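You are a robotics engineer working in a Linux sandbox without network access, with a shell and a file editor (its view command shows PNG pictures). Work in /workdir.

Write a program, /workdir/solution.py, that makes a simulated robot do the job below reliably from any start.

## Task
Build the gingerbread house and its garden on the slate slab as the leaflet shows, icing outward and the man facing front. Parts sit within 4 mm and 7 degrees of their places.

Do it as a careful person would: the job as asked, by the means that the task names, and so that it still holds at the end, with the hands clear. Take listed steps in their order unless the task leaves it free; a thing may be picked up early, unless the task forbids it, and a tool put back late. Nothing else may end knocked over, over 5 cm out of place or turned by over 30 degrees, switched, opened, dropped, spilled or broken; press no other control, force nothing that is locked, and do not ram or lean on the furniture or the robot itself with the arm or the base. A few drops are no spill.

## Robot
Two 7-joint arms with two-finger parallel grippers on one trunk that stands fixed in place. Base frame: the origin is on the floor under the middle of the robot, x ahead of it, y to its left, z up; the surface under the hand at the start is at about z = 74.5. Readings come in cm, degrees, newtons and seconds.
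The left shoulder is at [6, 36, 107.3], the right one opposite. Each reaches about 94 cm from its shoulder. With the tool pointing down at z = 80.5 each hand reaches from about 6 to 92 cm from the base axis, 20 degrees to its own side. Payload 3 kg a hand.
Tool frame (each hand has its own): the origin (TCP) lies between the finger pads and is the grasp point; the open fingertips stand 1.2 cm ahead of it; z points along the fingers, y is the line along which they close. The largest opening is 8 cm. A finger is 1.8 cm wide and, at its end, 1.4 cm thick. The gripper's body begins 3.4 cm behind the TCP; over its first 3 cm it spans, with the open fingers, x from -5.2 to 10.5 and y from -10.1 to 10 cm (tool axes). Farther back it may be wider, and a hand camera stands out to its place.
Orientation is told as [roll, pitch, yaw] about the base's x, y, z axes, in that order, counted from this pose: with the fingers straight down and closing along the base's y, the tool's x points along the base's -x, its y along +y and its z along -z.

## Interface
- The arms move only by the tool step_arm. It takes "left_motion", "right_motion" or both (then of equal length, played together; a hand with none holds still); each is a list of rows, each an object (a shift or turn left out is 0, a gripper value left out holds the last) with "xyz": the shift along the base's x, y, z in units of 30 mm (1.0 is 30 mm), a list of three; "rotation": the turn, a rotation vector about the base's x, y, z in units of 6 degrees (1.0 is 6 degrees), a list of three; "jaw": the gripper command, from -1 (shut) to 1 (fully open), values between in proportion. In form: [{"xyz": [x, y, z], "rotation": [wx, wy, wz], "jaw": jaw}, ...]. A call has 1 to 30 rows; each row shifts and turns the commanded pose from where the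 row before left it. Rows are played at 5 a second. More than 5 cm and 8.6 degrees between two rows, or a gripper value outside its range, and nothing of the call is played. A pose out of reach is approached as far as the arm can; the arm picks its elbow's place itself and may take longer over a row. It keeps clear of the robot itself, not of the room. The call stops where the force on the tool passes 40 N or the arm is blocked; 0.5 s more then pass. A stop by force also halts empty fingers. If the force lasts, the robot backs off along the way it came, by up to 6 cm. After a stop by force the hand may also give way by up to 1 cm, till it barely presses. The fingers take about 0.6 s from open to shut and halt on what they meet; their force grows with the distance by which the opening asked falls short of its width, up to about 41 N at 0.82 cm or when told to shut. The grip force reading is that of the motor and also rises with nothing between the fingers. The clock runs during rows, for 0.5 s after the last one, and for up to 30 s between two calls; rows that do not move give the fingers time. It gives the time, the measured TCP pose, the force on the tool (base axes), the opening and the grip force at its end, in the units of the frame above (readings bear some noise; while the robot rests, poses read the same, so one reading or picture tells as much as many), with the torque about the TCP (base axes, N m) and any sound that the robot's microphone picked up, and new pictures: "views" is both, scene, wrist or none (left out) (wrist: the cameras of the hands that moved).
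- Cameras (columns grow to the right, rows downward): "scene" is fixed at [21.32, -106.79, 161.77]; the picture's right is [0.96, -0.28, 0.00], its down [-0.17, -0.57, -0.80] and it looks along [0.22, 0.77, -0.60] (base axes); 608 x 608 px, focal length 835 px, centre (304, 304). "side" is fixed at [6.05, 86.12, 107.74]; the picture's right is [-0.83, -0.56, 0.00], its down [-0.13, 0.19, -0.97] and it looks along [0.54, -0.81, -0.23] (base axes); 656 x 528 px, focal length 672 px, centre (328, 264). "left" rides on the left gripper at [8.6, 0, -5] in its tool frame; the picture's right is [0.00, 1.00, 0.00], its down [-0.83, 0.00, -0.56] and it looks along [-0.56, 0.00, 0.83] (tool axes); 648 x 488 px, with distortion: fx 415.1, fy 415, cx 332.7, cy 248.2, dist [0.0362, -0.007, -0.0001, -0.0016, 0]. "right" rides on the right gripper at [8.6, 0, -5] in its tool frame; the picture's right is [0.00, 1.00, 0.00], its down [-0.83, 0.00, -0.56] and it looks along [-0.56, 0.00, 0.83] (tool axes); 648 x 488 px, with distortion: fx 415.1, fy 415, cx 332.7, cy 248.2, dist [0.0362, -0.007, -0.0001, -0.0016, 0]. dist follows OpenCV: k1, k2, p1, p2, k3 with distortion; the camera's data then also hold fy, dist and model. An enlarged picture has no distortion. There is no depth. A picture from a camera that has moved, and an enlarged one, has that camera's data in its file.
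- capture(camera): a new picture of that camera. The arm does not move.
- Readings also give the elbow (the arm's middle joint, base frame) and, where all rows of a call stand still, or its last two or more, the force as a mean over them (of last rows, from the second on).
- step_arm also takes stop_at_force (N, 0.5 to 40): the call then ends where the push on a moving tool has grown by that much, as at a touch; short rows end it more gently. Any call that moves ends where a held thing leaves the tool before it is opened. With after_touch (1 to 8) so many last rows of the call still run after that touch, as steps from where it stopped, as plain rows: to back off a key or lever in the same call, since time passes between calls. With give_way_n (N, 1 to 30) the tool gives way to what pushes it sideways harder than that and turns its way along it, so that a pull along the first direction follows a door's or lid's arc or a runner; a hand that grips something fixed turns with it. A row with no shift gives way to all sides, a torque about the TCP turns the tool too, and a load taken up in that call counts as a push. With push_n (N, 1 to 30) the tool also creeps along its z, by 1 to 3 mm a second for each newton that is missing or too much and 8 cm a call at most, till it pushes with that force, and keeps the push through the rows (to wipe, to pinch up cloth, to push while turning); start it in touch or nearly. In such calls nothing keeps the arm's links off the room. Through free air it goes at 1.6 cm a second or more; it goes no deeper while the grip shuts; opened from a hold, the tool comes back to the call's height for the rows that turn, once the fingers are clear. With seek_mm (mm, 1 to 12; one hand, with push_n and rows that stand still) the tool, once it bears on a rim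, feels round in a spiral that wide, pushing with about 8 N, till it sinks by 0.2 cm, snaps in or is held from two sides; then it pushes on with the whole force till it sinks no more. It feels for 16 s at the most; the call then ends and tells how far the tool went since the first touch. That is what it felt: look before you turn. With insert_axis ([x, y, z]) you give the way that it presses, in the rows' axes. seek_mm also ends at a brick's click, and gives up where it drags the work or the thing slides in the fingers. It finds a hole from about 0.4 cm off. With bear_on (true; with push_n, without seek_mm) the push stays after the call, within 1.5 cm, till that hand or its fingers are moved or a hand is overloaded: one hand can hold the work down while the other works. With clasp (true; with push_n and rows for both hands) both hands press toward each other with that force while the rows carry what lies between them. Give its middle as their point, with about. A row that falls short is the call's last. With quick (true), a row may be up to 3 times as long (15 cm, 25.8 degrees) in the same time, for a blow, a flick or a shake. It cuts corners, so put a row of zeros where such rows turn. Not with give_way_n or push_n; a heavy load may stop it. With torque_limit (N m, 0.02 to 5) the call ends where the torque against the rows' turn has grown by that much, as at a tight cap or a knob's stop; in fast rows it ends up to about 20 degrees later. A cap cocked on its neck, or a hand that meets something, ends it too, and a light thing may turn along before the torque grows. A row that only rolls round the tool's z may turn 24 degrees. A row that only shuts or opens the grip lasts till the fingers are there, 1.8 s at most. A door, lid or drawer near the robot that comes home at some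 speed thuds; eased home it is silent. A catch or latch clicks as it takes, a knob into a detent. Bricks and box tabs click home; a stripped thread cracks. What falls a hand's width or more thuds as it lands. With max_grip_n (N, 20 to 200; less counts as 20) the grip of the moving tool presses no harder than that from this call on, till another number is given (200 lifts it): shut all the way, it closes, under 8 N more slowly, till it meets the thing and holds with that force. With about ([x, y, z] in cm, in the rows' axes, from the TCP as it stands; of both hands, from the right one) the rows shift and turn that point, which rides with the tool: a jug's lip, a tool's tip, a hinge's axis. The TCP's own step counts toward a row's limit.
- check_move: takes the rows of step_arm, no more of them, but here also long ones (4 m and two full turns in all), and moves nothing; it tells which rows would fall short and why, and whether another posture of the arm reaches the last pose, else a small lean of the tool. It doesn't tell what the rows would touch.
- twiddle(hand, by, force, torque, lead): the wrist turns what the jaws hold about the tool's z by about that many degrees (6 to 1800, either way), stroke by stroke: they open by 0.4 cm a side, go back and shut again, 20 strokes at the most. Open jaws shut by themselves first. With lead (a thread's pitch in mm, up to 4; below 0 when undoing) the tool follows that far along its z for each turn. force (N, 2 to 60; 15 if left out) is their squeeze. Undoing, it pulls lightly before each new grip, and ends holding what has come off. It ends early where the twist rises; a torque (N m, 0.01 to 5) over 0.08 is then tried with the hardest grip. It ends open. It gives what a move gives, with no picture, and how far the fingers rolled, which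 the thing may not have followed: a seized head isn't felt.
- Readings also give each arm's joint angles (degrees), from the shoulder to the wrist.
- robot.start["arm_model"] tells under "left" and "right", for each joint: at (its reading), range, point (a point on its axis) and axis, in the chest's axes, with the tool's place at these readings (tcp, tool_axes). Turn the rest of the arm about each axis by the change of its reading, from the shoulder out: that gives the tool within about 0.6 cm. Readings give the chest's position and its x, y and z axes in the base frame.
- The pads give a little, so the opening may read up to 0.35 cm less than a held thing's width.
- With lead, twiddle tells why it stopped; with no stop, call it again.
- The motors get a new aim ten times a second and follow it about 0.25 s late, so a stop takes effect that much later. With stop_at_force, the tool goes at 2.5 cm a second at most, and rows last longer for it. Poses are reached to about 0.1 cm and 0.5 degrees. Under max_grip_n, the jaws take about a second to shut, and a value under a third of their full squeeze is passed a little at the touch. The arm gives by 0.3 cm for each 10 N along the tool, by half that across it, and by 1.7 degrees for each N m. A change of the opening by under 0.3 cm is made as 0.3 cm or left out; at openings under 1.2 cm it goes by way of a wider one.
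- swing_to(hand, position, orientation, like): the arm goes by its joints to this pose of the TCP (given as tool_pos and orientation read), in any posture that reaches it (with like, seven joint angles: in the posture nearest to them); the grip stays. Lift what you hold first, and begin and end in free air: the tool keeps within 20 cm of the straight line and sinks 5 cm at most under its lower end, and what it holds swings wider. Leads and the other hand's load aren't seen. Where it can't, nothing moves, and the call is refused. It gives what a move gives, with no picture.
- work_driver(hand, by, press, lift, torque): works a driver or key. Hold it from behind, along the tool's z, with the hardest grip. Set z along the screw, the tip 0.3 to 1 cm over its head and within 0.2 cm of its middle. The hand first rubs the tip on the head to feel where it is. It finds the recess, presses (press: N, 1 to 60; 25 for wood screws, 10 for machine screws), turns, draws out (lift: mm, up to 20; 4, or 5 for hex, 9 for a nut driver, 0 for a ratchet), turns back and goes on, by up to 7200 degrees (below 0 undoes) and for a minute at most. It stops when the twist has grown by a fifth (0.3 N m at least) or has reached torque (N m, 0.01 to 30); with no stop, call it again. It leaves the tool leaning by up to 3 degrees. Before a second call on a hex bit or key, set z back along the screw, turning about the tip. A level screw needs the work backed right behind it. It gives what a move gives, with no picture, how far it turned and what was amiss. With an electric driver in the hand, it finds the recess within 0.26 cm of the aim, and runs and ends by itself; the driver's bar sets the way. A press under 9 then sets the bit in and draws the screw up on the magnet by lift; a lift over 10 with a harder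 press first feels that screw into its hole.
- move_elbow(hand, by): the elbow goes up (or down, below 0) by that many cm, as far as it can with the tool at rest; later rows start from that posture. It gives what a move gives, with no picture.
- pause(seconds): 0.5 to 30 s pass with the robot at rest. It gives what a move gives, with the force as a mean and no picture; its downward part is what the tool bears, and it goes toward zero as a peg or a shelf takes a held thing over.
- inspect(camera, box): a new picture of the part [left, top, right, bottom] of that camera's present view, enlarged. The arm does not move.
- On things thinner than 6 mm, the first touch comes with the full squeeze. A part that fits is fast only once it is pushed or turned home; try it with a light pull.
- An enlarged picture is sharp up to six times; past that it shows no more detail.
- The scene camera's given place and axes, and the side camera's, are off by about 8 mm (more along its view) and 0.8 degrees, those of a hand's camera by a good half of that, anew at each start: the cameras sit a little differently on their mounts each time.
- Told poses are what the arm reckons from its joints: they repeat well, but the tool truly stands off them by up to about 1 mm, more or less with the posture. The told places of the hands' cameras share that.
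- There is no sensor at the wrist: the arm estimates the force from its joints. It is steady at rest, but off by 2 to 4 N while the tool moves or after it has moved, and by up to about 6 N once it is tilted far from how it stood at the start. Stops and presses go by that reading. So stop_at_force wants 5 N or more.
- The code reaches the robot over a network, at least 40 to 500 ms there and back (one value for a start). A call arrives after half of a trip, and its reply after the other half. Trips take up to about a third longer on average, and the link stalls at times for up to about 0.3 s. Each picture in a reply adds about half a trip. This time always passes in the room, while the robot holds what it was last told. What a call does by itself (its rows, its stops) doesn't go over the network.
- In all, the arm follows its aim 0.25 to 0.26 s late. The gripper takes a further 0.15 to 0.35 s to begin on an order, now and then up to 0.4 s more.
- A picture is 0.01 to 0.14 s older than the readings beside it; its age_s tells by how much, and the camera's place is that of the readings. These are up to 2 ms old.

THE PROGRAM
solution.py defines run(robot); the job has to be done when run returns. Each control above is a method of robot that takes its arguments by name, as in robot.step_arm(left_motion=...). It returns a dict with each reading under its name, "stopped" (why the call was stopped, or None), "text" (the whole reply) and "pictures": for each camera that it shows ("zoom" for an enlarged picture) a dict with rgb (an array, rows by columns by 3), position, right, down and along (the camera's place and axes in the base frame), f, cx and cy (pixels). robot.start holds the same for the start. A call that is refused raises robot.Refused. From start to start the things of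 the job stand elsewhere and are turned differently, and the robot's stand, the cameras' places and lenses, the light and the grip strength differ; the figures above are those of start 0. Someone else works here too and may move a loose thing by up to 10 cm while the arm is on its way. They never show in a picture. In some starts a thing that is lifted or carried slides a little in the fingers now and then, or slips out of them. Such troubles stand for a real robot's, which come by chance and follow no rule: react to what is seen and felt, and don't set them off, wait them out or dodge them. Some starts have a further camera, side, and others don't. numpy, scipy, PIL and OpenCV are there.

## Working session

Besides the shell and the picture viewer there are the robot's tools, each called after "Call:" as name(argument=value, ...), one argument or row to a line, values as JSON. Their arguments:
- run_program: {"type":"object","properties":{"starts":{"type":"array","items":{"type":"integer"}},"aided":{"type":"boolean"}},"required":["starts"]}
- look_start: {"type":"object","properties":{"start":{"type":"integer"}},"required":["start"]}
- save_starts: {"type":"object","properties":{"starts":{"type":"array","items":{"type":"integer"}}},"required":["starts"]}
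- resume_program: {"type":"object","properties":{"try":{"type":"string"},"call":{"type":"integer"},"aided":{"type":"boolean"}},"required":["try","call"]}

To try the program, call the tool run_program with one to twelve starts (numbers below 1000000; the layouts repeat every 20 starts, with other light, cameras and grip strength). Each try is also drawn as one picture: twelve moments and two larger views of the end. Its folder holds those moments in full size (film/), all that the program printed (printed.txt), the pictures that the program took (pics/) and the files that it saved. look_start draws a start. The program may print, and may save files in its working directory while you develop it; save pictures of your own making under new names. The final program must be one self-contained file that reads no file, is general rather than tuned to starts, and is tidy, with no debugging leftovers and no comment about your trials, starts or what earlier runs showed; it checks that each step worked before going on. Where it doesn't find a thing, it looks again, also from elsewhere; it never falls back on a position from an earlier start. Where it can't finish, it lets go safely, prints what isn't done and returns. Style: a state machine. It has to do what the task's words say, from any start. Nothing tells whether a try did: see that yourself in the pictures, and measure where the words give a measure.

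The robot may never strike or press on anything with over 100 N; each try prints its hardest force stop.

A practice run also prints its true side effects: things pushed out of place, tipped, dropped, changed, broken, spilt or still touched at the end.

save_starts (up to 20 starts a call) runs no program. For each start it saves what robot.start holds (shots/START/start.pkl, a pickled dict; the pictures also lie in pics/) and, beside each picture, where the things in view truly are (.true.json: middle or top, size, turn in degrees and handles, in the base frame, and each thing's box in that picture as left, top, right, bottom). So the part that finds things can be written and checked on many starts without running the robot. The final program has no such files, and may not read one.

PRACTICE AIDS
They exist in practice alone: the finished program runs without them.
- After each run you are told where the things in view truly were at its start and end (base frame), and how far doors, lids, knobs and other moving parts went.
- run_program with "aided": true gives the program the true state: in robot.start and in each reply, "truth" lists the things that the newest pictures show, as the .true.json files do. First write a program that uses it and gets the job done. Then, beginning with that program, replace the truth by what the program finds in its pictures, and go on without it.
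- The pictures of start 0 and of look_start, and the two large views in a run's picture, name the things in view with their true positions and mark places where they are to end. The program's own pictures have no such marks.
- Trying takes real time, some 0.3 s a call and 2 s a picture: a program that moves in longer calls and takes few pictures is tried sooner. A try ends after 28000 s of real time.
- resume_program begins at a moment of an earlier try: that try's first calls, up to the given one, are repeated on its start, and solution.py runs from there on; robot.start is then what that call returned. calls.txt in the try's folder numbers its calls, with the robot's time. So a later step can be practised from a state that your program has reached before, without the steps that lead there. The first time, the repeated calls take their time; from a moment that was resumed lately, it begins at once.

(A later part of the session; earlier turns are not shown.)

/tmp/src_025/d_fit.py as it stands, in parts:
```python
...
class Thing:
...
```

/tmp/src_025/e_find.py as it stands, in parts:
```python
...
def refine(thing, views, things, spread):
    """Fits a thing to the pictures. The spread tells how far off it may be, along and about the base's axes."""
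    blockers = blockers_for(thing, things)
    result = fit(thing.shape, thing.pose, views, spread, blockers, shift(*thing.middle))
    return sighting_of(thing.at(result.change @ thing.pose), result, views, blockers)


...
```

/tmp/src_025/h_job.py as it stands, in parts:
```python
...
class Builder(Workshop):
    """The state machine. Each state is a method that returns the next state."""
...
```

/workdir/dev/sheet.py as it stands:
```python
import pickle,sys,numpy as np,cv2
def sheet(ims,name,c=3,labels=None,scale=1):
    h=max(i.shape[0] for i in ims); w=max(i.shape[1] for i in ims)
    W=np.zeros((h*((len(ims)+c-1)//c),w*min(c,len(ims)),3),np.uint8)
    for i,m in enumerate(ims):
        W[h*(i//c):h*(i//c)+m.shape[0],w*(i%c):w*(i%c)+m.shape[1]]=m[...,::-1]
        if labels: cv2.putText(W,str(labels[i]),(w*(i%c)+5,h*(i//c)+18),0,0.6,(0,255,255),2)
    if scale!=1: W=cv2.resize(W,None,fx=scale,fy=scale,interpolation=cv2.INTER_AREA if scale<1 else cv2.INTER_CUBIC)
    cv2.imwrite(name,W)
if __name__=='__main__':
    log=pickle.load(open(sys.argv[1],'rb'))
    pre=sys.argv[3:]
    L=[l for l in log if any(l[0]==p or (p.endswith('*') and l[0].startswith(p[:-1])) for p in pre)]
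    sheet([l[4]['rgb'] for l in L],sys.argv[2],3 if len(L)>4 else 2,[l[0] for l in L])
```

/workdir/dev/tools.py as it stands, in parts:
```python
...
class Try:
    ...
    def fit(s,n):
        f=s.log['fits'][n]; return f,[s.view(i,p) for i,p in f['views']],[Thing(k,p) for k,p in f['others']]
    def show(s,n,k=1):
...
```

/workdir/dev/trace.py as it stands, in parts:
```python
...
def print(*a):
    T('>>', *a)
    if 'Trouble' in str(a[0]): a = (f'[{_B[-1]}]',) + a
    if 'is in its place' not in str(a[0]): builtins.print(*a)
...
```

```bash
cd /workdir; cat src/b_shapes.py; cat /tmp/gb.py; cat dev/tools.py; cat build.sh; cat dev/trace.py
```

```text
# ---------------------------------------------------------------- the kit

TABLE_HEIGHT = 74.5
THICKNESS = 0.7
SLAB_THICKNESS = 1.4
BOARD_THICKNESS = 0.8
CLIP_HEIGHT = 0.8
PITCH = 40.0
FACING = turn("x", 90)
FRONT = shift(y=-THICKNESS / 2) @ FACING
BACK = turn("z", 180) @ FRONT
PALE = ("white", "yellow", "paper")


@dataclass
class Mark:
    """A decoration on a face: its edges and points that have its colour."""
    colour: str
    edges: np.ndarray
    spots: np.ndarray
    radius: float


def mark(colour, face, rim, outward, spots, radius, height):
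    def lifted(points, z=height):
        return apply(face, np.c_[points, np.full(len(points), z)])

    normal = face[:3, 2]
    outward = np.c_[outward, np.zeros(len(outward))] @ face[:3, :3].T
    edges = [(p, np.cross(normal, o), normal, o) for p, o in zip(lifted(rim), outward)]
    spots = [(p, normal) for p in lifted(spots, max(height, 0.08))]
    return Mark(colour, np.array(edges), np.array(spots), radius)


def dot(colour, face, x, y, radius, height=0.04):
    outward = np.array(arc(0, 0, 1, 10, 370, int(6 + 14 * radius)))
    spots = arc(x, y, radius * 0.55, 45, 405, 4) if radius > 0.7 else [(x, y)]
    return mark(colour, face, (x, y) + radius * outward, outward, spots, radius, height)


def piping(face, line, width=0.17):
    """A line of white icing."""
    line = np.array(line, float)
    pieces = [(p, unit(b - a)) for a, b in zip(line, line[1:]) for p in spaced(a, b, 0.6)]
    middle, way = np.array(pieces).transpose(1, 0, 2)
    outward = np.r_[way, -way] @ np.array([[0, 1], [-1, 0]])
    rim = np.r_[middle, middle] + outward * width / 2
    return mark("white", face, rim, outward, middle, width / 2, 0.05)


def zigzag(face, half_length, y, swing, period):
    count = round(4 * half_length / period) + 1
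    xs = np.linspace(-half_length, half_length, count)
    return piping(face, [(x, y + swing * (-1) ** i) for i, x in enumerate(xs)])


def window(x, z):
    return [dot("yellow", FRONT, x, z, 1.0), piping(FRONT, arc(x, z, 1.09, 0, 359.9, 15))]


class Shape:
    """Solids and marks of one kind of thing, sampled for fitting and for clearance checks."""

    def __init__(self, solids, marks=(), step=0.35):
        self.solids, self.colour = solids, solids[0].colour
        pieces = [(s.edges(step), s.colour, np.inf) for s in solids] + [(m.edges, m.colour, m.radius) for m in marks]
        self.edges = np.concatenate([edges for edges, _, _ in pieces])
        self.girth = np.concatenate([[radius] * len(edges) for edges, _, radius in pieces])
        self.brighter = np.concatenate([[colour in PALE] * len(edges) for edges, colour, _ in pieces])
        self.painted = np.isfinite(self.girth)
        faces = [s.faces(1.7 * step) for s in solids]
        self.skin = np.concatenate([self.edges[~self.painted, 0]] + [f[:, 0] for f in faces])
        self.box = np.array([self.skin.min(0), self.skin.max(0)])
        self.middle = self.box.mean(0)
        self.radius = np.linalg.norm(self.box[1] - self.middle)
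        point, _, a, b = solids[0].edges(1.2).transpose(1, 0, 2)
        halo = point + 0.9 * unit(a + b)
        self.halo = halo[self.distance(halo) > 0.55]

        self.spots = {}
        for solid, spots in zip(solids, faces):
            for decoration in marks:
                distances = np.linalg.norm(spots[:, None, 0] - decoration.spots[:, 0], axis=2)
                spots = spots[distances.min(1) > min(decoration.radius, 0.4) + 0.2]
            self.add_spots(solid.colour, spots)
        for decoration in marks:
            self.add_spots(decoration.colour, decoration.spots)

    def add_spots(self, colour, spots):
        self.spots[colour] = np.concatenate([self.spots.get(colour, spots[:0]), spots])

    def with_bare_back(self):
        """Notes that the face behind the icing has none."""
        iced = np.concatenate([spots for colour, spots in self.spots.items() if colour in PALE])
        self.add_spots("bare", np.stack([iced[:, 0] - (THICKNESS + 0.08) * iced[:, 1], -iced[:, 1]], 1))
        return self

    def distance(self, points):
        return np.min([solid.distance(points) for solid in self.solids], axis=0)


def biscuit(half, colour, marks):
    """A flat part: x runs along it, z up from its foot, and its front faces -y."""
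    return Shape([Prism(mirrored(half), -THICKNESS / 2, THICKNESS / 2, FACING, colour)], marks)


def slot(x, mouth, end):
    """The outline of a slot with a chamfered mouth, from its left lip to its right lip."""
    throat = mouth + 0.35 * np.sign(end - mouth)
    return [(x - 0.62, mouth), (x - 0.42, throat), (x - 0.42, end),
            (x + 0.42, end), (x + 0.42, throat), (x + 0.62, mouth)]


def wall():
    half = [(6.2, 0), (6.2, 6)] + slot(4.5, 6, 2.95)[::-1]
    marks = window(-1.9, 3.1) + window(1.9, 3.1) + [zigzag(FRONT, 3.6, 5.3, 0.2, 1.2)]
    return biscuit(half, "brown", marks).with_bare_back()


def gable(with_door):
    door = [(0.7, 4.4), (1.4, 3.4), (1.4, 0)] if with_door else []
    ear = [(6.2, 6), (6.65, 6.536), (6.037, 7.05), (5.587, 6.514)]
    marks = window(0, 7.4)
    for x in (-2.8, 2.8):
        marks += [dot(colour, FRONT, x, z, 0.35) for colour, z in (("red", 2), ("green", 3.5), ("red", 5))]
    if with_door:
        marks.append(piping(FRONT, mirrored([(1.7, 0.15), (1.7, 3.5), (0.92, 4.68)])))
    return biscuit(door + slot(4.5, 0, 3.05) + [(6.2, 0)] + ear + [(0, 11.2)], "brown", marks).with_bare_back()


def tree(tall):
    tiers = [(2.8, 0), (2.8, 0.9), (1.7, 2.7), (2.3, 2.7), (1.3, 4.6), (1.8, 4.6)]
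    if tall:
        half = slot(0, 0, 3.25)[3:] + tiers + [(0.15, 8)]
    else:
        half = tiers + [(1.12, 6)] + slot(0, 6, 3.15)[:2:-1]
    marks = [dot("red" if tall else "white", face, side * x, z, 0.22)
             for face in (FRONT, BACK) for side in (-1, 1) for x, z in ((1.8, 1.37), (1.3, 3.28), (1.0, 4.98))]
    return biscuit(half, "green", marks)


def man():
    half = [(0, 1.2), (0.6, 0), (1.9, 0), (1.9, 0.5), (1.0, 2.3), (1.0, 3.3)]
    half += arc(1.79, 3.95, 0.65, -90, 90, 7) + arc(0, 5.5, 1.1, -55, 90, 9)
    marks = [dot("red", FRONT, 0, z, 0.24) for z in (2.33, 3.13, 3.93)]
    for side in (-1, 1):
        marks += [dot("white", FRONT, side * 0.4, 5.85, 0.16), piping(FRONT, [(side * 1.8, 3.4), (side * 1.8, 4.45)])]
    return biscuit(half, "brown", marks).with_bare_back()


def fence():
    half = [(3.2, 0), (3.2, 2.6), (2.4, 3.4), (1.6, 2.6), (0.8, 3.4), (0, 2.6)]
    marks = [piping(face, [(x, 1.0), (x, 2.78)], 0.19) for face in (FRONT, BACK) for x in (-2.4, -0.8, 0.8, 2.4)]
    return biscuit(half, "brown", marks)


def roof():
    """x runs down the slope, y along the ridge and z out from the underside."""
    top = shift(z=THICKNESS)
    marks = [dot("green", top, 0, y, 0.5) for y in (-5, -2.7, 2.7, 5)]
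    marks += [zigzag(top @ turn("z", 90), 6, y, 0.3 * np.sign(y), 1.5) for y in (-2.8, -1.5, 1.5, 2.8)]
    return Shape([Prism(rectangle(-3.6, 3.6, -6.5, 6.5), 0, THICKNESS, colour="brown"),
                  Prism(arc(0, 0, 0.88), THICKNESS, THICKNESS + 1.35, colour="red")], marks).with_bare_back()


def stick():
    """y runs along the stick's axis."""
    return Shape([Prism(arc(0, 0, 0.5, count=20), -6.5, 6.5, FACING, "white")], step=0.5)


def clips(place, start, end):
    """The pair of U-shaped clips that holds a part's foot."""
    def profile(inner):
        return [(inner, 0), (inner + 0.5, 0), (inner + 0.5, 0.71), (inner + 0.42, CLIP_HEIGHT),
                (inner + 0.22, CLIP_HEIGHT), (inner, 0.5)]

    bars = []
    for flip in (0, 180):
        half = place @ turn("z", flip)
        bars.append(Prism(profile(end + 0.08), -0.4, 0.4, half @ FACING, "white"))
        for low, high in ((start + 0.03, end + 0.48), (-end - 0.48, -start - 0.03)):
            bars.append(Prism(profile(0.4), low, high, half @ turn("z", 90) @ FACING, "white"))
    return bars


# Places in the slab's frame: x to the right, y to the back, z up from its top.
SIDES = {"left": -1, "right": 1}
WALL_PLACES = {name: shift(4.5 * side, 2.5) @ turn("z", 90 * side) for name, side in SIDES.items()}
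TREE_PLACES = {name: shift(11.3 * side, 4) for name, side in SIDES.items()}
ROOF_PLACES = {name: shift(y=2.5) @ turn("z", 90 - 90 * side) @ shift(2.829, 0, 8.828) @ turn("y", PITCH)
               for name, side in SIDES.items()}
MAN_PLACE, FENCE_PLACE, STICK_PLACE = shift(-8.5, -7), shift(8.5, -7), shift(0, 2.5, 11.84)


def slab():
    solids = [Prism(rectangle(-15.5, 15.5, -10.5, 10.5), -SLAB_THICKNESS, 0, colour="grey")]
    for side in SIDES:
        solids += clips(WALL_PLACES[side], 5.2, 6.2) + clips(TREE_PLACES[side], 1.2, 2.8)
    solids += clips(MAN_PLACE, 0.6, 1.9) + clips(FENCE_PLACE, 1.6, 3.2)
    return Shape(solids, [dot("yellow", np.eye(4), 0, y, 0.79, 0.03) for y in (-4.5, -6.6, -8.7)], step=0.4)


def leaflet():
    """The sheet that leans back from the robot; x runs back from its foot."""
    leaning = shift(z=0.4) @ turn("y", 30) @ FACING
    return Shape([Prism(rectangle(-0.3, 0, 0, 30), -21, 21, leaning, "paper")], step=1.2)


def leaflet_zone():
    """The room that is kept clear till the leaflet has been found, from the slab's middle."""
    side_view = [(20, -SLAB_THICKNESS), (55, -SLAB_THICKNESS), (50, 26), (33, 26)]
    return Shape([Prism(side_view, -26, 30, FACING, "grey")], step=1.2)


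def board(layout):
    """A board with the rails in which the flat parts stand and the posts on which the stick lies."""
    solids = [Prism(rectangle(-12, 12, -15, 15), -BOARD_THICKNESS, 0)]
    for kind, x, y in layout:
        if kind == "stick":
            solids += [Prism(rectangle(end - 0.4, end + 0.4, -0.9, 0.9), 0, 1.0, shift(x, y)) for end in (-4.5, 4.5)]
        else:
            half = min(PLATES[kind].box[1, 0], 6.2) - 0.7
            solids += [Prism(rectangle(-half, half, side, side + 0.4), 0, 0.8, shift(x, y)) for side in (-0.8, 0.4)]
    return Shape(solids, step=0.5)


PLATES = {"wall": wall(), "door gable": gable(True), "plain gable": gable(False), "short tree": tree(False),
          "tall tree": tree(True), "man": man(), "fence": fence()}
BOARDS = {"first board": [("wall", 4, -11.5), ("wall", 4, -4.5), ("door gable", 4, 3), ("plain gable", 4, 11),
                          ("short tree", -7.5, -11.5), ("short tree", -7.5, -4.5),
                          ("tall tree", -7.5, 3), ("tall tree", -7.5, 11)],
          "second board": [("man", -6, 11), ("fence", 4, 11), ("stick", -1, 4.5)]}
SUPPORTS = ["slab", *BOARDS]
SHAPES = {"slab": slab(), "leaflet": leaflet(), "leaflet zone": leaflet_zone(), "roof": roof(), "stick": stick(),
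          **PLATES, **{kind: board(layout) for kind, layout in BOARDS.items()}}


@lru_cache(maxsize=None)
def finger_solids(opening):
    """The two fingers in the tool's frame: first their ends, then their shanks."""
    y = opening / 2
    end = mirrored([(0.89, -0.65), (0.89, 0.9), (0.5, 1.2)])
    shank = [(y + 1.5, -0.6), (y + 2.65, -2.5), (y + 2.65, -3.5), (y + 1.2, -3.5), (y + 1.2, -2.3), (y + 0.6, -0.6)]
    return ([Prism(end, y, y + 1.45, turn("z", side) @ FACING) for side in (0, 180)]
            + [Prism(shank, -0.95, 0.95, turn("z", side) @ FACING) for side in (90, -90)])


HAND_BODY = [Prism(mirrored([(3.2, -12), (2.5, -6), (1.9, -3.4)]), -10.3, 10.3, FACING),
             Prism(rectangle(-5.3, -2.5, -8.4, -4.3), -1.8, 1.8, FACING),
             Prism([(7.4, -6.2), (9.6, -4.6), (11.3, -7.1), (9.2, -8.6), (2.8, -10.1), (2.8, -8.8)],
                   -1.5, 1.5, FACING),
             Prism(arc(0, 0, 5.5, count=12), -30, -11)]


@lru_cache(maxsize=None)
def hand_skin(opening):
    return np.r_[Shape(HAND_BODY, step=0.8).skin, Shape(finger_solids(opening)).skin]
from tools import *
TW={'door gable':'plain gable','plain gable':'door gable','short tree':'tall tree','tall tree':'short tree'}
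for d in sorted(glob.glob('/workdir/runs/02[04]_*'))[int(sys.argv[1])::2]:
    n=d.split('/')[-1]; R=Try(n); o=[]
    for k,f in enumerate(R.log['fits']):
        if 'gable' in f.get('kind','') and f['views'] and f['merit']>.4 and 'spread' in f and (st:=R.log['views'][f['views'][0][0]]['state']) in('check','locate','review'):
            f,V,O=R.fit(k); a=refine(Thing(f['kind'],f['result']),V,O,f['spread']); b=refine(Thing(TW[f['kind']],f['result']),V,O,f['spread'])
            o.append(f"{f['kind'][0]}{st[0]} {a.merit:.2f}/{a.seen:.0f} {b.merit:.2f}/{b.seen:.0f}")
    print(n[4:],' | '.join(o),flush=True)
from lib import *
import time
NAMES={'slate slab':'slab','gingerbread wall':'wall','gingerbread door gable':'door gable','gingerbread plain gable':'plain gable','short biscuit tree':'short tree','tall biscuit tree':'tall tree','gingerbread roof':'roof','gingerbread man':'man','chocolate biscuit fence':'fence','candy stick':'stick'}
def true_things(truth):
    out=[]
    for t in truth:
        k=NAMES.get(t['name'])
        if not k: continue
        z={'slab':75.9,'stick':t['centre'][2]}.get(k,75.3)
        out.append(Thing(k,shift(*t['centre'][:2],z)@turn('z',t['yaw']+(90 if k=='stick' else 0)*0)))
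    return out
class FakeArm(Arm):
    def __init__(s,pose,opening,mount=np.eye(4)): s.pose,s.opening,s.mount=pose,opening,mount
def view_of(l,mount=np.eye(4),cast=np.array([.08,.07])):
    arms={s:FakeArm(l['poses'][s],l['openings'][s],mount) for s in l['poses']}
    own=arms[l['side']]
    hands=[(s,own.pose) for s in finger_solids(round(own.opening,2))]+[x for s,a in arms.items() if a is not own for x in a.solids()]
    return View(l['pic'],own.camera_pose(l['pic']),hands,cast)
def overlay(view,things,k=1,others=True):
    im=cv2.resize(view.rgb.astype('u1'),None,fx=k,fy=k,interpolation=cv2.INTER_CUBIC)
    for t in things:
        bl=[s for o in things if o is not t and o.kind!='slab' for s in o.solids()] if others else []
        c,o,_=visible_edges(t.shape,t.pose,view,bl)
        for p,oo in zip((view.project(apply(t.pose,t.shape.edges[c,0]))+.5)*k-.5,o):
            cv2.circle(im,tuple(np.round(p*16).astype(int)),14 if k<2 else 20,(0,255,255) if oo else (255,0,255),-1,cv2.LINE_AA,4)
    return im
def crop(im,view,thing,k=1,pad=15):
    p=view.project(apply(thing.pose,thing.shape.skin))*k
    a=np.maximum(p.min(0)-pad,0).astype(int); b=(p.max(0)+pad).astype(int)
    return im[a[1]:b[1],a[0]:b[0]]
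def old_log(path):
    out={}
    for l in pickle.load(open(path,'rb')):
        def P(p,R): T=np.eye(4); T[:3,:3]=R; T[:3,3]=p; return T
        o='left' if l[1]=='right' else 'right'
        d=dict(tag=l[0],side=l[1],pic=l[4],poses={l[1]:P(l[2],l[3])},openings={l[1]:8.0})
        if len(l)>5: d['poses'][o]=P(l[5],l[6]); d['openings']={'left':l[7],'right':l[8]}
        out[l[0]]=d
    return out
def start_data(i):
    s=pickle.load(open(f'/workdir/shots/{i}/start.pkl','rb')); T={}
    for f in sorted(glob.glob(f'/workdir/shots/{i}/pics/*.true.json')):
        for t in json.load(open(f))['things']: T.setdefault((t['name'],tuple(t['centre'])),t)
    class R: start=s
    arms={k:Arm(R,k) for k in SIDES}
    L=[dict(tag='start',side=k,pic=s['pictures'][k],poses={k:a.pose for k,a in arms.items()},openings={k:8.0 for k in arms}) for k in arms]
    return s,list(T.values()),L
PAL={'brown':(200,100,20),'green':(0,220,0),'red':(255,0,0),'yellow':(255,255,0),'grey':(80,80,120),'white':(255,255,255)}
def classes(v):
    im=np.zeros(v.rgb.shape)
    for k in('grey','brown','green','yellow','red','white'):
        a=v.colours[k][...,None]; im=im*(1-a)+a*PAL[k]
    return im.astype('u1')
class Try:
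    def __init__(s,name):
        s.dir=glob.glob(f'/workdir/runs/{name}*')[0]; s.log=pickle.load(open(s.dir+'/log.pkl','rb'))
        s.files=[f for f in sorted(glob.glob(s.dir+'/pics/*.png'),key=lambda f:int(f.split('/')[-1].split('_')[0])) if not f.split('/')[-1].startswith('000_')]
        s.files=s.files[len(s.files)-len(s.log['views']):]
    def view(s,i,pose=None):
        d=s.log['views'][i]; rgb=cv2.imread(s.files[i])[...,::-1]
        pic=dict(rgb=rgb,f=d['focal'][0],fy=d['focal'][1],cx=d['centre'][0]+.5,cy=d['centre'][1]+.5,dist=d['dist'])
        o='left' if d['side']=='right' else 'right'
        hands=[(x,d['poses'][d['side']]) for x in finger_solids(round(d['openings'][d['side']],2))]+FakeArm(d['poses'][o],d['openings'][o]).solids()
        v=View(pic,d['pose'] if pose is None else pose,hands,d['cast']); v.index=i; return v
    def fit(s,n):
        f=s.log['fits'][n]; return f,[s.view(i,p) for i,p in f['views']],[Thing(k,p) for k,p in f['others']]
    def show(s,n,k=1):
        f,V,O=s.fit(n); T=[Thing(f['kind'],f['result'])] if 'kind' in f else [Thing(*x) for x in f['found']]
        ims=[]
        for v in V:
            im=cv2.resize(v.rgb.astype('u1'),None,fx=k,fy=k,interpolation=cv2.INTER_CUBIC)
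            for t in T:
                c,o,_=visible_edges(t.shape,t.pose,v,blockers_for(t,O))
                for p,oo in zip((v.project(apply(t.pose,t.shape.edges[c,0]))+.5)*k-.5,o):
                    cv2.circle(im,tuple(np.round(p*16).astype(int)),16,(0,255,255) if oo else (255,0,255),-1,cv2.LINE_AA,4)
            ims.append(im)
        return ims
    def builder(s,call,name):
        st=pickle.load(open(f"/workdir/shots/{int(s.dir.split('start')[-1].split('_')[0])%20}/start.pkl",'rb'))
        class R: start=st
        B=Builder(R); S=[x for x in s.log['states'] if x['call']==call and x['name']==name][0]
        B.slab=Thing('slab',S['slab']); B.parts=[Thing(*x) for x in S['parts']]; B.fixtures=[Thing(*x) for x in S['fixtures'] if 'rails' not in x[0]]
        if len(B.fixtures)==1:
            k=[i for i,f in enumerate(s.log['fits']) if len(f.get('kinds',[]))==13][0]; f=s.log['fits'][k]
            B.fixtures+=[board_under(b,[Thing(*x) for x in f['found']],[]) for b in BOARDS]
        v=[d for d in s.log['views'] if d['call']<=call][-1]
        for a,d in zip(B.arms,S['arms']):
            a.mount,a.cast,a.aim=d['mount'],d['cast'],d['aim']; a.pose=d.get('pose',a.aim)
            a.joints=d['joints'] if 'joints' in d else a.chain.follow(a.aim,v['joints'][a.side]); a.opening=d.get('opening',v['openings'][a.side])
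            if d.get('held') is not None: a.held=B.parts[d['held']]; a.in_hand=d['in_hand']
        B.step=B.steps[S['step']] if S.get('step') is not None else next((x for x in B.steps if not B.placed(x)),None)
        if S.get('part') is not None: B.part=B.parts[S['part']]
        return B
def arms_of(start):
    st=pickle.load(open(f"/workdir/shots/{start%20}/start.pkl",'rb'))
    class R: start=st
    return [Arm(R,k) for k in SIDES]
def planner_of(R,n):
    p=R.log['plans'][n]
    return Planner(arms_of(int(R.dir.split('start')[-1].split('_')[0])),Thing(*p['part']),p['goal'],p['rise'],[Thing(*x) for x in p['others']],[])
#!/bin/sh
# build.sh [dev file ...]: concatenates the sources (and dev extras) into solution.py
cd /workdir; cat src/*.py "$@" > solution.py; python3 -m py_compile solution.py && wc -l solution.py


# ======== dev only
import pickle, time, sys, traceback, builtins
np.set_printoptions(precision=2, suppress=True, linewidth=200)
_T = open('trace.txt', 'w'); _LOG = dict(views=[], fits=[]); _B = []; _t0 = time.time()
def untwist(pose):
    return np.r_[pose[:3, 3], Rotation.from_matrix(pose[:3, :3]).as_rotvec(degrees=True)]
def T(*a): builtins.print(*a, file=_T, flush=True)
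def print(*a):
    T('>>', *a)
    if 'Trouble' in str(a[0]): a = (f'[{_B[-1]}]',) + a
    if 'is in its place' not in str(a[0]): builtins.print(*a)
_photo = Workshop.photo
def photo(self, arm, box=None):
    v = _photo(self, arm, box); v.index = len(_LOG['views'])
    _LOG['views'].append(dict(side=arm.side, box=box, pose=v.pose, focal=v.focal, centre=v.centre, dist=v.distortion, cast=v.cast,
        poses={a.side: a.pose for a in self.arms}, openings={a.side: a.opening for a in self.arms}, joints={a.side: a.joints for a in self.arms}, state=_B[-1] if _B else '',
        mounts={a.side: a.mount for a in self.arms}, call=self.robot.n))
    return v
Workshop.photo = photo
def _note(thing, S, views, others, extra, **k):
    T(f'   fit#{len(_LOG["fits"])} {thing.kind} v{[v.index for v in views]} agree {S.agreement:.2f} seen {S.seen:.0f}', *extra)
    _LOG['fits'].append(dict(kind=thing.kind, pose=thing.pose, result=S.thing.pose, merit=S.merit, views=[(v.index, v.pose) for v in views], others=[(t.kind, t.pose) for t in others if t is not thing], **k))
_refine = refine
def refine(thing, views, others, spread):
    S = _refine(thing, views, others, spread)
    if sys._getframe(1).f_code.co_name not in ('identify', '<genexpr>', 'variant'):
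        _note(thing, S, views, others, [np.r_[S.thing.middle - thing.middle, difference(thing.pose, S.thing.pose)[3:]]], spread=spread)
    return S
_widely = refine_widely
def refine_widely(thing, views, others, spread):
    S = _widely(thing, views, others, spread)
    _note(thing, S, views, others, [np.r_[S.thing.middle - thing.middle, difference(thing.pose, S.thing.pose)[3:]]], spread=spread)
    return S
_held = refine_held
def refine_held(part, views, others, hand):
    S = _held(part, views, others, hand)
    _note(part, S, views, others, ['tool', untwist(inverse(hand) @ S.thing.pose @ inverse(part.pose) @ hand)], hand=hand)
    return S
_identify = identify
def identify(kinds, guesses, views, known, *a):
    t = time.time(); F = _identify(kinds, guesses, views, known, *a)
    if kinds:
        T(f'   identify#{len(_LOG["fits"])} v{[v.index for v in views]} {len(F)}/{len(kinds)} {time.time()-t:.0f}s', '; '.join(f'{x.kind} {x.middle.round(1)} up {x.pose[2, :3].round(2)}' for x in F) if len(kinds) < 9 else '')
        _LOG['fits'].append(dict(kinds=list(kinds), views=[(v.index, v.pose) for v in views], others=[(t.kind, t.pose) for t in known], found=[(t.kind, t.pose) for t in F]))
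    return F
def _tl(P): return round(np.degrees(np.arccos(np.clip(-P[2, 2], -1, 1))))
def _wrapplan(name):
    f = getattr(Planner, name)
    def g(self, *a):
        t = time.time(); P = f(self, *a)
        if sys._getframe(1).f_code.co_name in ('decide', 'present', 'carry', 'align'):
            if P: T('  ', name, P.arm.side, P.grip.pose[:3, 3], 'w', P.grip.width, 'tilt', _tl(self.part.pose @ P.grip.pose), P.goal is not None and _tl(P.goal @ P.grip.pose), 'drop', P.drop, 'cost', round(float(P.cost), 1), f'{time.time()-t:.0f}s')
            else: T('  ', name, 'NO PLAN', f'{time.time()-t:.0f}s')
            _LOG.setdefault('plans', []).append(dict(name=name, part=(self.part.kind, self.part.pose), goal=self.goals[0], rise=self.rise, others=[(t.kind, t.pose) for t in self.others], ok=bool(P), grip=P.grip and (P.grip.pose, P.grip.width), view=len(_LOG['views'])))
        return P
    setattr(Planner, name, g)
for _n in ('transfer', 'fetch', 'relay', 'handover', 'setting'): _wrapplan(_n)
_dragging = dragging
def dragging(part, *a):
    t = time.time(); P = _dragging(part, *a)
    T('   dragging', P and (P.arm.side, 'tilt', _tl(part.pose @ P.grip.pose), part.at(P.goal).middle - part.middle, difference(part.pose, P.goal)[5]), f'{time.time()-t:.0f}s')
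    return P
_finish = Arm.finish
def finish(self, reply, aim):
    _LOG['clock'] = reply['clock']
    extra = [l for l in reply['text'].split('\n') if 'heard' in l.lower()]
    if reply['stopped'] or extra: T('   STOP', self.side, (reply['stopped'] or '')[:90], extra, reply[self.side + '_ft_force'], 'left to go', aim[:3, 3] - reply[self.side + '_tool_pos'], 'w', reply[self.side + '_grip_width'])
    try: return _finish(self, reply, aim)
    finally:
        d = gap(self.pose, aim)
        if not reply['stopped'] and (d[0] > .25 or d[1] > 1.2): T('   SHORT', self.side, np.round(d, 2), self.joints, reply['text'][:150].replace('\n', ' ') if 'short' in reply['text'] else '')
        if np.abs(reply[self.side + '_ft_force']).max() > 6.5 and not reply['stopped']: T('   force', self.side, reply[self.side + '_ft_force'])
Arm.finish = finish
_jaws = Arm.set_jaws
def set_jaws(self, opening):
    _jaws(self, opening)
    if opening == 0: T('   closed', self.opening)
Arm.set_jaws = set_jaws
class _Robot:
    def __init__(s, r): s.r = r; s.n = 0; s.start = r.start; s.Refused = r.Refused
    def __getattr__(s, k):
        def call(**a):
            s.n += 1
            try:
                r = getattr(s.r, k)(**a)
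                if r.get('truth') and r.get('pictures'): _LOG.setdefault('truth', {})[len(_LOG['views'])] = r['truth']
                return r
            except s.r.Refused as e:
                T('   REFUSED', k, str(e)[:200]); raise
        return call
def _wrap(name):
    f = getattr(Builder, name)
    def g(self):
        _B.append(name); T(f'{name} [{self.step.name if self.step else ""}] call {self.robot.n} t {_LOG.get("clock")} real {time.time()-_t0:.0f}')
        _LOG.setdefault('states', []).append(dict(name=name, call=self.robot.n, slab=self.slab and self.slab.pose, parts=[(t.kind, t.pose) for t in self.parts], fixtures=[(t.kind, t.pose) for t in self.fixtures],
            step=self.step and self.steps.index(self.step), part=self.parts.index(self.part) if self.part in self.parts else None, view=len(_LOG["views"]),
            arms=[dict(mount=a.mount, cast=a.cast, aim=a.aim, pose=a.pose, joints=a.joints, opening=a.opening, held=a.held and self.parts.index(a.held), in_hand=a.in_hand) for a in self.arms]))
        if name == 'choose': pickle.dump(_LOG, open('log.pkl', 'wb'))
        return f(self)
    g.__name__ = name; setattr(Builder, name, g)
_names = list(Builder.__dict__)
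for _n in _names[_names.index('find_slab'):]:
    if not _n.startswith('_'): _wrap(_n)
def _prepare(b): pass
def run(robot):
    b = Builder(_Robot(robot))
    try: _prepare(b); b.run()
    except Exception: T(traceback.format_exc()); raise
    finally:
        T('mounts', [untwist(a.mount) for a in b.arms], 'casts', [a.cast for a in b.arms], 'slab', b.slab and untwist(b.slab.pose))
        pickle.dump(_LOG, open('log.pkl', 'wb'))
```

```bash
cd /workdir; cat src/d_fit.py; ls runs; ls runs/025*114* ; ls runs/025*114*/pics | head -50; cat runs/025*114*/printed.txt
```

```text
# ---------------------------------------------------------------- fitting shapes to pictures

@dataclass(eq=False)
class Thing:
    kind: str
    pose: np.ndarray

    @property
    def shape(self):
        return SHAPES[self.kind]

    @property
    def middle(self):
        return apply(self.pose, self.shape.middle)

    def solids(self):
        return [(solid, self.pose) for solid in self.shape.solids]

    def at(self, pose):
        return Thing(self.kind, pose)


class View:
    """A picture, the camera's pose (x right, y down, z ahead) and the hands that may hide things."""

    def __init__(self, picture, pose, hands, cast):
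        self.rgb = picture["rgb"].astype(np.float32)
        self.pose, self.hands, self.cast = pose, hands, cast
        self.focal = np.array([picture["f"], picture.get("fy", picture["f"])])
        self.centre = np.array([picture["cx"], picture["cy"]]) - 0.5
        self.distortion = picture.get("dist", np.zeros(5))
        self.size = np.array(self.rgb.shape[1::-1])
        self.blurs = {}

    @property
    def eye(self):
        return self.pose[:3, 3]

    def project(self, points):
        local = (points - self.eye) @ self.pose[:3, :3]
        x, y = np.moveaxis(local[..., :2] / np.maximum(local[..., 2:], 1e-3), -1, 0)
        k1, k2, p1, p2, _ = self.distortion
        r2 = np.minimum(x * x + y * y, 2.0)
        radial = 1 + k1 * r2 + k2 * r2 * r2
        x, y = (x * radial + 2 * p1 * x * y + p2 * (r2 + 2 * x * x),
                y * radial + 2 * p2 * x * y + p1 * (r2 + 2 * y * y))
        return np.stack([x, y], -1) * self.focal + self.centre

    def contains(self, pixels, border=3):
        return ((pixels > border) & (pixels < self.size - 1 - border)).all(-1)

    def shows(self, points, blockers, margin=0.15):
        """Which points are in the picture and not behind a hand or one of the blockers."""
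        shown = self.contains(self.project(points))
        for solid, pose in self.hands + blockers:
            if shown.any():
                to_own = inverse(pose)
                shown[shown] = ~solid.hides(apply(to_own, points[shown]), apply(to_own, self.eye), margin)
        return shown

    def sample(self, pixels, blur):
        if blur not in self.blurs:
            self.blurs[blur] = cv2.GaussianBlur(self.rgb, (0, 0), blur)
        return cv2.remap(self.blurs[blur], pixels.astype(np.float32), None, cv2.INTER_LINEAR,
                         borderMode=cv2.BORDER_REPLICATE)

    def lookup(self, image, points):
        pixels = np.clip(self.project(points) + 0.5, 0, self.size - 1).astype(int)
        return image[pixels[..., 1], pixels[..., 0]]

    def cover(self, solids):
        """A mask of the picture where these solids are."""
        mask = np.zeros(self.size[::-1], np.uint8)
        for solid, pose in solids:
            corners = apply(pose, solid.corners)
            if ((corners - self.eye) @ self.pose[:3, 2]).min() > 1:
                low, high = np.split(self.project(corners).round().astype(np.int32), 2)
                sides = np.stack([low, high, np.roll(high, 1, 0), np.roll(low, 1, 0)], 1)
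                for polygon in [low, high, *sides]:
                    cv2.fillPoly(mask, [polygon], 1)
        return cv2.dilate(mask, None) > 0

    @cached_property
    def tint(self):
        """For each pixel, the logarithms of red over green and of green over blue."""
        return -np.diff(np.log(cv2.GaussianBlur(self.rgb, (0, 0), 0.6) + 6), axis=2)

    @cached_property
    def scale(self):
        """Pixels for each cm at the table."""
        return self.focal[0] * max(-self.pose[2, 2], 0.5) / (self.eye[2] - TABLE_HEIGHT)

    @cached_property
    def colours(self):
        """How much each pixel looks like each of the kit's colours, from 0 to 1."""
        def ramp(values, none, full):
            return np.clip((values - none) / (full - none), 0, 1).astype(np.float32)

        red, yellow = np.moveaxis(self.tint - self.cast, 2, 0)
        blue = cv2.GaussianBlur(self.rgb[..., 2], (0, 0), 0.6) + 10
        around = cv2.morphologyEx(blue, cv2.MORPH_OPEN, disc(0.9 * self.scale))
        speck = cv2.morphologyEx(red.astype(np.float32), cv2.MORPH_TOPHAT, disc(0.45 * self.scale))
        overexposed = ramp(self.rgb[..., 0], 235, 250)
        maps = {"brown": ramp(red - yellow / 2, 0.12, 0.18) * ramp(red, 0.26, 0.36),
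                "green": ramp(red, 0.05, -0.12) * ramp(yellow, 0.15, 0.3),
                "red": np.maximum(ramp(red - yellow / 2, 0.38, 0.55), ramp(speck, 0.25, 0.45)),
                "yellow": ramp(yellow - red, 0.22, 0.38) * np.maximum(ramp(red, -0.05, 0.05), overexposed),
                "grey": ramp(np.hypot(red, yellow), 0.17, 0.1) * ramp(blue, 40, 60),
                "white": ramp(blue / around, 1.15, 1.45) * ramp(yellow, 0.5, 0.3)}
        maps["paper"] = cv2.morphologyEx(maps["grey"], cv2.MORPH_CLOSE, np.ones((15, 15)))
        maps["bare"] = 1 - cv2.dilate(np.maximum(maps["white"], maps["yellow"]), disc(0.1 * self.scale))
        return maps


def disc(radius):
    return cv2.getStructuringElement(cv2.MORPH_ELLIPSE, (2 * round(radius) + 1,) * 2)


def visible_edges(shape, pose, view, blockers):
    """Indices of the shape's edge points that the view shows, with a weight and a side for each."""
    eye = apply(inverse(pose), view.eye)
    point, way, a, b = shape.edges.transpose(1, 0, 2)
    sight = unit(eye - point)
    facing_a, facing_b = (sight * a).sum(1), (sight * b).sum(1)
    outline = np.where(shape.painted, facing_a > 0.3, facing_a * facing_b < 0)
    crease = ~shape.painted & (np.minimum(facing_a, facing_b) > 0.15) & ((a * b).sum(1) < 0.6)
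    chosen = np.flatnonzero((outline | crease) & (np.abs((sight * way).sum(1)) < 0.93))
    outward = np.where(shape.painted[:, None], b, unit(a + b))
    lifted = point + 0.04 * np.where(shape.painted[:, None], a, outward)
    chosen = chosen[view.contains(view.project(apply(pose, point[chosen])))]
    for solid in shape.solids:
        chosen = chosen[~solid.hides(lifted[chosen], eye, 0.01)]
    chosen = chosen[view.shows(apply(pose, (lifted + 0.3 * sight)[chosen]), blockers)]
    return chosen, outline[chosen], outward[chosen]


@dataclass
class Matches:
    """For each edge point of a shape, the strongest edges of a picture near it."""
    slopes: np.ndarray
    offsets: np.ndarray
    strengths: np.ndarray
    weights: np.ndarray
    noise: np.ndarray


def match_edges(shape, pose, view, blockers, pivot, spread, slack):
    """Searches across each visible edge, as far as the spread of the pose may have moved it."""
    chosen, outline, outward = visible_edges(shape, pose, view, blockers)
    if len(chosen) < 4:
        return None
    points = apply(pose, shape.edges[chosen, 0])
    ways, outward = shape.edges[chosen, 1] @ pose[:3, :3].T, outward @ pose[:3, :3].T
    across = unit(np.cross(ways, points - view.eye))
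    across *= np.sign((across * outward).sum(1) + 1e-9)[:, None]
    pixels = view.project(points)
    along = unit(view.project(points + 0.01 * ways) - pixels)
    normal = along @ np.array([[0, 1], [-1, 0]])
    scale = ((view.project(points + 0.01 * across) - pixels) * normal).sum(1) * 100
    normal, scale = normal * np.sign(scale)[:, None], np.abs(scale)

    own = across @ pivot[:3, :3]
    slopes = np.c_[own, np.radians(np.cross(apply(inverse(pivot), points), own))]
    reach = np.median(scale * (2.5 * np.linalg.norm(slopes * spread, axis=1) + slack)) + 3
    step = 0.7 * 2 ** int(np.clip(np.log2(max(reach / 28, np.median(scale) / 60, 1)) + 0.5, 0, 3))
    ticks = step * np.arange(-int(reach / step) - 2, int(reach / step) + 3)
    lines = pixels[:, None] + ticks[:, None] * normal[:, None]
    profile = np.mean([view.sample(lines + k * step * along[:, None], step) for k in (-1.7, 0, 1.7)], axis=0)
    change = profile[:, 2:] - profile[:, :-2]
    steepness = np.linalg.norm(change, axis=2)
    before, peak, after = steepness[:, :-2], steepness[:, 1:-1], steepness[:, 2:]
    offsets = ticks[2:-2] + step * (before - after) / np.minimum(2 * (before - 2 * peak + after), -1e-9)
    contrast = peak / (profile[:, 2:-2].mean(2) + 40)
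    strengths = ((peak >= before) & (peak > after)) * contrast ** 2 / (contrast ** 2 + 0.07 ** 2)
    unexpected = (change[:, 1:-1].sum(2) > 0) == shape.brighter[chosen, None]
    strengths *= np.where(unexpected & outline[:, None], 0.45, 1.0)
    best = np.argsort(-strengths, axis=1)[:, :2 + int(min(len(ticks) / 10, 5))]
    breadth = shape.girth[chosen] * scale * (np.abs((across * outward).sum(1)) + 0.01)
    return Matches(slopes, np.take_along_axis(offsets, best, 1) / scale[:, None],
                   np.take_along_axis(strengths, best, 1),
                   np.where(outline, 1.0, 0.3) * np.minimum(breadth / 2.5, 1), np.hypot(0.025, 0.8 / scale))


@dataclass
class Fit:
    change: np.ndarray
    support: float = 0.0
    seen: float = 0.0


def settle(matches, steps, so_far, spread, widths):
    """Draws each of the trial steps to the nearest strong edges; gives the best and its support."""
    for width in widths:
        width = np.hypot(width, matches.noise)
        misses = matches.offsets - (steps @ matches.slopes.T)[..., None]
        likeness = matches.strengths * np.exp(-0.5 * (misses / width[:, None]) ** 2)
        nearest = likeness.argmax(2)[..., None]
        likeness, misses = (np.take_along_axis(a, nearest, 2)[..., 0] for a in (likeness, misses))
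        weights = matches.weights * likeness / (likeness + 0.15) / width ** 2 / 3
        normal = np.einsum("mn,ni,nj->mij", weights, matches.slopes, matches.slopes, optimize=True)
        pull = (weights * misses) @ matches.slopes - (steps + so_far) / spread ** 2
        steps = steps + np.linalg.solve(normal + np.diag(spread ** -2.0), pull[..., None])[..., 0]
    score = np.log(likeness + 0.15) @ matches.weights / 3 - 0.5 * (((steps + so_far) / spread) ** 2).sum(1)
    best = score.argmax()
    return steps[best], np.average(likeness[best], weights=matches.weights)


def fit(shape, pose, views, spread, blockers, pivot):
    """The small change of the pose after which the shape's edges agree best with the pictures.

    The spread tells how far off the pose may be, along and about the axes of the pivot.
    """
    spread = np.array(spread, float)
    trials = np.random.default_rng(0).normal(size=(100, 6)) * spread
    rounds = [(1.0, 0.1, trials, [0.2, 0.2, 0.14, 0.1, 0.07, 0.05, 0.05]),
              (0.2, 0.15, trials[:12] * 0.2, [0.1, 0.07, 0.05, 0.03, 0.02]),
              (0.0, 0.1, trials[:1] * 0, [0.04, 0.02, 0.01, 0, 0, 0.03])]
    so_far, result = np.zeros(6), Fit(np.eye(4))
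    for share, slack, steps, widths in rounds:
        found = [match_edges(shape, result.change @ pose, view, blockers, pivot, share * spread, slack)
                 for view in views]
        found = [m for m in found if m]
        if not found:
            return Fit(np.eye(4))
        count = min(m.offsets.shape[1] for m in found)
        thinning = 1 + sum(len(m.noise) for m in found) * len(steps) // 30000
        matches = Matches(*(np.concatenate(parts)[::thinning] for parts in zip(
            *[(m.slopes, m.offsets[:, :count], m.strengths[:, :count], m.weights, m.noise) for m in found])))
        step, support = settle(matches, np.r_[[np.zeros(6)], steps[1:]], so_far, spread, widths)
        so_far = so_far + step
        result = Fit(pivot @ twist(so_far) @ inverse(pivot), support, matches.weights.sum())
    return result
002_start0
003_start0
004_start0
005_start0
006_start0
007_start1
007_start7
008_start0
009_start0
009_start1
010_start2
010_start3
010_start4
010_start5
010_start6
010_start7
011_start2
011_start3
011_start4
011_start5
012_start10
012_start11
012_start12
012_start13
012_start14
012_start15
012_start16
012_start17
012_start18
012_start19
012_start8
012_start9
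013_start13
014_start11
014_start13
014_start14
014_start16
014_start17
014_start18
014_start19
014_start21
014_start22
014_start23
014_start24
014_start27
015_start27
016_start14
016_start16
016_start20
016_start23
016_start24
016_start25
016_start26
016_start27
016_start28
016_start29
016_start30
016_start31
017_start23
018_start16
018_start20
018_start24
018_start26
018_start28
018_start29
019_start0
019_start1
019_start10
019_start11
019_start2
019_start3
019_start4
019_start5
019_start6
019_start7
019_start8
019_start9
020_start32
020_start33
020_start34
020_start35
020_start36
020_start37
020_start38
020_start39
020_start40
020_start41
020_start42
020_start43
021_start37
022_start37
023_start17
024_start52
024_start55
024_start56
024_start58
025_start104
025_start105
025_start106
025_start107
025_start108
025_start109
025_start110
025_start111
025_start113
025_start114
025_start117
025_start119
calls.txt
film
film.png
pics
printed.txt
solution.py
000_left.json
000_left.png
000_right.json
000_right.png
000_scene.json
000_scene.png
000_side.json
000_side.png
003_left.json
003_left.png
006_left.json
006_left.png
009_left.json
009_left.png
015_left.json
015_left.png
020_left.json
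020_left.png
024_left.json
024_left.png
034_right.json
034_right.png
038_right.json
038_right.png
043_right.json
043_right.png
048_right.json
048_right.png
053_right.json
053_right.png
063_left.json
063_left.png
067_left.json
067_left.png
069_left.json
069_left.png
072_right.json
072_right.png
074_right.json
074_right.png
078_left.json
078_left.png
079_zoom.json
079_zoom.png
093_right.json
093_right.png
096_right.json
096_right.png
107_right.json
107_right.png
The left wall is in its place.
The right wall is in its place.
The door gable is in its place.
The plain gable is in its place.
The left roof is in its place.
The right roof is in its place.
The candy stick is in its place.
The right short tree is in its place.
The left short tree is in its place.
The right tall tree is in its place.
The left tall tree is in its place.
The man is in its place.
The fence is in its place.
The house and its garden are built.
```

```bash
cd /workdir; cat > /tmp/stop_early.py <<'E'

_decide0 = Builder.decide
def decide(self):
    return self.finish if self.step.kind != "wall" else _decide0(self)
Builder.decide = decide
E
./build.sh dev/trace.py /tmp/stop_early.py; cat dev/ed.py; cat dev/prep.py | head -40
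```

```text
2450 solution.py
def sub(path, old, new):
    s = open(path).read(); assert s.count(old) == 1, (path, old, s.count(old)); open(path, 'w').write(s.replace(old, new))
def between(path, a, b, new):
    s = open(path).read(); assert s.count(a) == 1, (path, a, s.count(a)); i = s.index(a); j = s.index(b, i); open(path, 'w').write(s[:i] + new + s[j:])
# prep.py RUN CALL STATE -> /tmp/prep.py : a dev hook that loads the builder's state of that moment
from tools import *
import base64
R=Try(sys.argv[1]); B=R.builder(int(sys.argv[2]),sys.argv[3])
st=pickle.load(open(f"/workdir/shots/{int(R.dir.split('start')[-1].split('_')[0])%20}/start.pkl",'rb'))
D=dict(slab=B.slab.pose.tolist(),parts=[(t.kind,t.pose.tolist()) for t in B.parts],fixtures=[(t.kind,t.pose.tolist()) for t in B.fixtures if t],
  arms=[dict(mount=a.mount.tolist(),cast=list(map(float,a.cast)),aim=a.aim.tolist(),held=B.parts.index(a.held) if a.held else None,in_hand=a.in_hand.tolist() if a.held else None) for a in B.arms],
  step=B.steps.index(B.step),part=B.parts.index(B.part) if B.part else None)
open('/tmp/prep.py','w').write(f'''
_D={D!r}
def _prepare(b):
    b.slab=Thing('slab',np.array(_D['slab'])); b.parts=[Thing(k,np.array(p)) for k,p in _D['parts']]; b.fixtures=[Thing(k,np.array(p)) for k,p in _D['fixtures']]
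    for a,d in zip(b.arms,_D['arms']):
        a.mount,a.cast,a.aim=np.array(d['mount']),np.array(d['cast']),np.array(d['aim'])
        if d['held'] is not None: a.held,a.in_hand=b.parts[d['held']],np.array(d['in_hand'])
    b.step=b.steps[_D['step']]; b.part=None if _D['part'] is None else b.parts[_D['part']]
    b.find_slab=b.{sys.argv[3]}
''')
```

Call:
run_program(
  starts=[114],
)

```text
start 114: the program ran to its end; ended at 238 s after 154 calls; force stops 0; side effects: none; picture: runs/026_start114/film.png
truly, at the start (base frame, cm): slate slab middle [38.4, -2.9, 75.6], turned -87.0 degrees; gingerbread wall middle [31.3, 23.3, 78.3], turned -85.0 degrees; gingerbread door gable middle [45.7, 24.5, 80.9], turned -85.0 degrees; short biscuit tree middle [30.3, 34.8, 78.3], turned -85.0 degrees; tall biscuit tree middle [44.8, 36.0, 79.3], turned -85.0 degrees; gingerbread roof middle [35.5, -27.5, 76.4], turned -93.0 degrees; gingerbread wall middle [38.2, 23.9, 78.3], turned -85.0 degrees; gingerbread plain gable middle [53.7, 25.2, 80.9], turned -85.0 degrees; short biscuit tree middle [37.3, 35.4, 78.3], turned -85.0 degrees; tall biscuit tree middle [52.8, 36.6, 79.3], turned -85.0 degrees; gingerbread roof middle [32.4, -44.8, 76.4], turned -74.0 degrees; gingerbread man middle [53.4, -28.9, 78.6], turned -93.0 degrees; chocolate biscuit fence middle [52.9, -38.9, 77.0], turned -93.0 degrees; candy stick middle [46.7, -33.6, 76.6], turned -1.0 degrees; gingerbread leaflet middle [76.3, 0.9, 87.8], turned -94.0 degrees; first biscuit board middle [42.4, 28.3, 75.3], turned -85.0 degrees
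truly, at the end (base frame, cm): slate slab middle [38.4, -2.9, 75.6], turned -87.0 degrees; gingerbread wall middle [40.6, 1.8, 78.9], turned -177.0 degrees; gingerbread door gable middle [45.7, 24.5, 80.9], turned -85.0 degrees; short biscuit tree middle [30.3, 34.8, 78.3], turned -85.0 degrees; tall biscuit tree middle [44.8, 36.0, 79.3], turned -85.0 degrees; gingerbread roof middle [35.5, -27.5, 76.4], turned -93.0 degrees; gingerbread wall middle [41.1, -7.3, 78.9], turned 3.0 degrees; gingerbread plain gable middle [53.7, 25.2, 80.9], turned -85.0 degrees; short biscuit tree middle [37.3, 35.4, 78.3], turned -85.0 degrees; tall biscuit tree middle [52.8, 36.6, 79.3], turned -85.0 degrees; gingerbread roof middle [32.4, -44.8, 76.4], turned -74.0 degrees; gingerbread man middle [53.4, -28.9, 78.6], turned -93.0 degrees; chocolate biscuit fence middle [52.9, -38.9, 77.0], turned -93.0 degrees; candy stick middle [46.7, -33.6, 76.6], turned -1.0 degrees; second biscuit board middle [42.1, -34.3, 75.4], turned -93.0 degrees; first biscuit board middle [42.4, 28.3, 75.3], turned -85.0 degrees
truly, parts that move: pink mailer front wall turns from 90 (shut) to 0 (open) degrees: 0 at the start, 0 to 0 on the way, 0 at the end
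Not done: door gable, plain gable, left roof, right roof, candy stick, right short tree, left short tree, right tall tree, left tall tree, man, fence.
```

```bash
cd /workdir; export PYTHONPATH=dev:/tmp:$PYTHONPATH; ./build.sh; cat dev/lib.py; grep -n "identify\|gable" runs/026_start114/trace.txt | head; cat > /tmp/t1.py <<'E'
from tools import *
R=Try('026_start114')
k=[i for i,f in enumerate(R.log['fits']) if len(f.get('kinds',[]))==13][0]
f,V,O=R.fit(k)
for kind,p in f['found']:
    if 'gable' in kind:
        for kk in ('door gable','plain gable'):
            s=refine(Thing(kk,p),V,O,(0.5,.5,.3,.5,.5,4))
            print(kind,p[:3,3].round(1),p[:3,0].round(2),kk,round(s.merit,2),round(s.seen),round(s.weight))
cv2.imwrite('/tmp/s.png',np.hstack(R.show(k)[:2])[...,::-1])
E
python3 /tmp/t1.py
```

```text
2332 solution.py
import glob,sys,pickle,json
sys.path.insert(0,'/workdir/dev')
from sheet import sheet
for _f in sorted(glob.glob('/workdir/src/*.py')): exec(compile(open(_f).read(),_f,'exec'))
np.set_printoptions(precision=2,suppress=True,linewidth=160)
def untwist(pose):
    return np.r_[pose[:3, 3], Rotation.from_matrix(pose[:3, :3]).as_rotvec(degrees=True)]


2:   identify#0 v[0] 1/1 2s slab [38.9 -3.  75.6] up [-0.01  0.    1.  ]
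26:   identify#21 v[12, 13, 14, 15] 13/13 14s 
84:locate [door gable] call 143 t 215.7 real 292
86:   fit#49 door gable v[43] agree 0.58 seen 183 [  -0.36   -0.08    0.27    0.25    0.52 -179.75]
87:finish [door gable] call 149 t 227.7 real 308
88:>> Not done: door gable, plain gable, left roof, right roof, candy stick, right short tree, left short tree, right tall tree, left tall tree, man, fence.
door gable [54.  25.4 74.9] [-0.08  1.    0.  ] door gable 0.4 456 14
door gable [54.  25.4 74.9] [-0.08  1.    0.  ] plain gable 0.38 399 3
plain gable [45.9 24.7 74.8] [-0.08  1.    0.01] door gable 0.34 431 -12
plain gable [45.9 24.7 74.8] [-0.08  1.    0.01] plain gable 0.38 374 5
```

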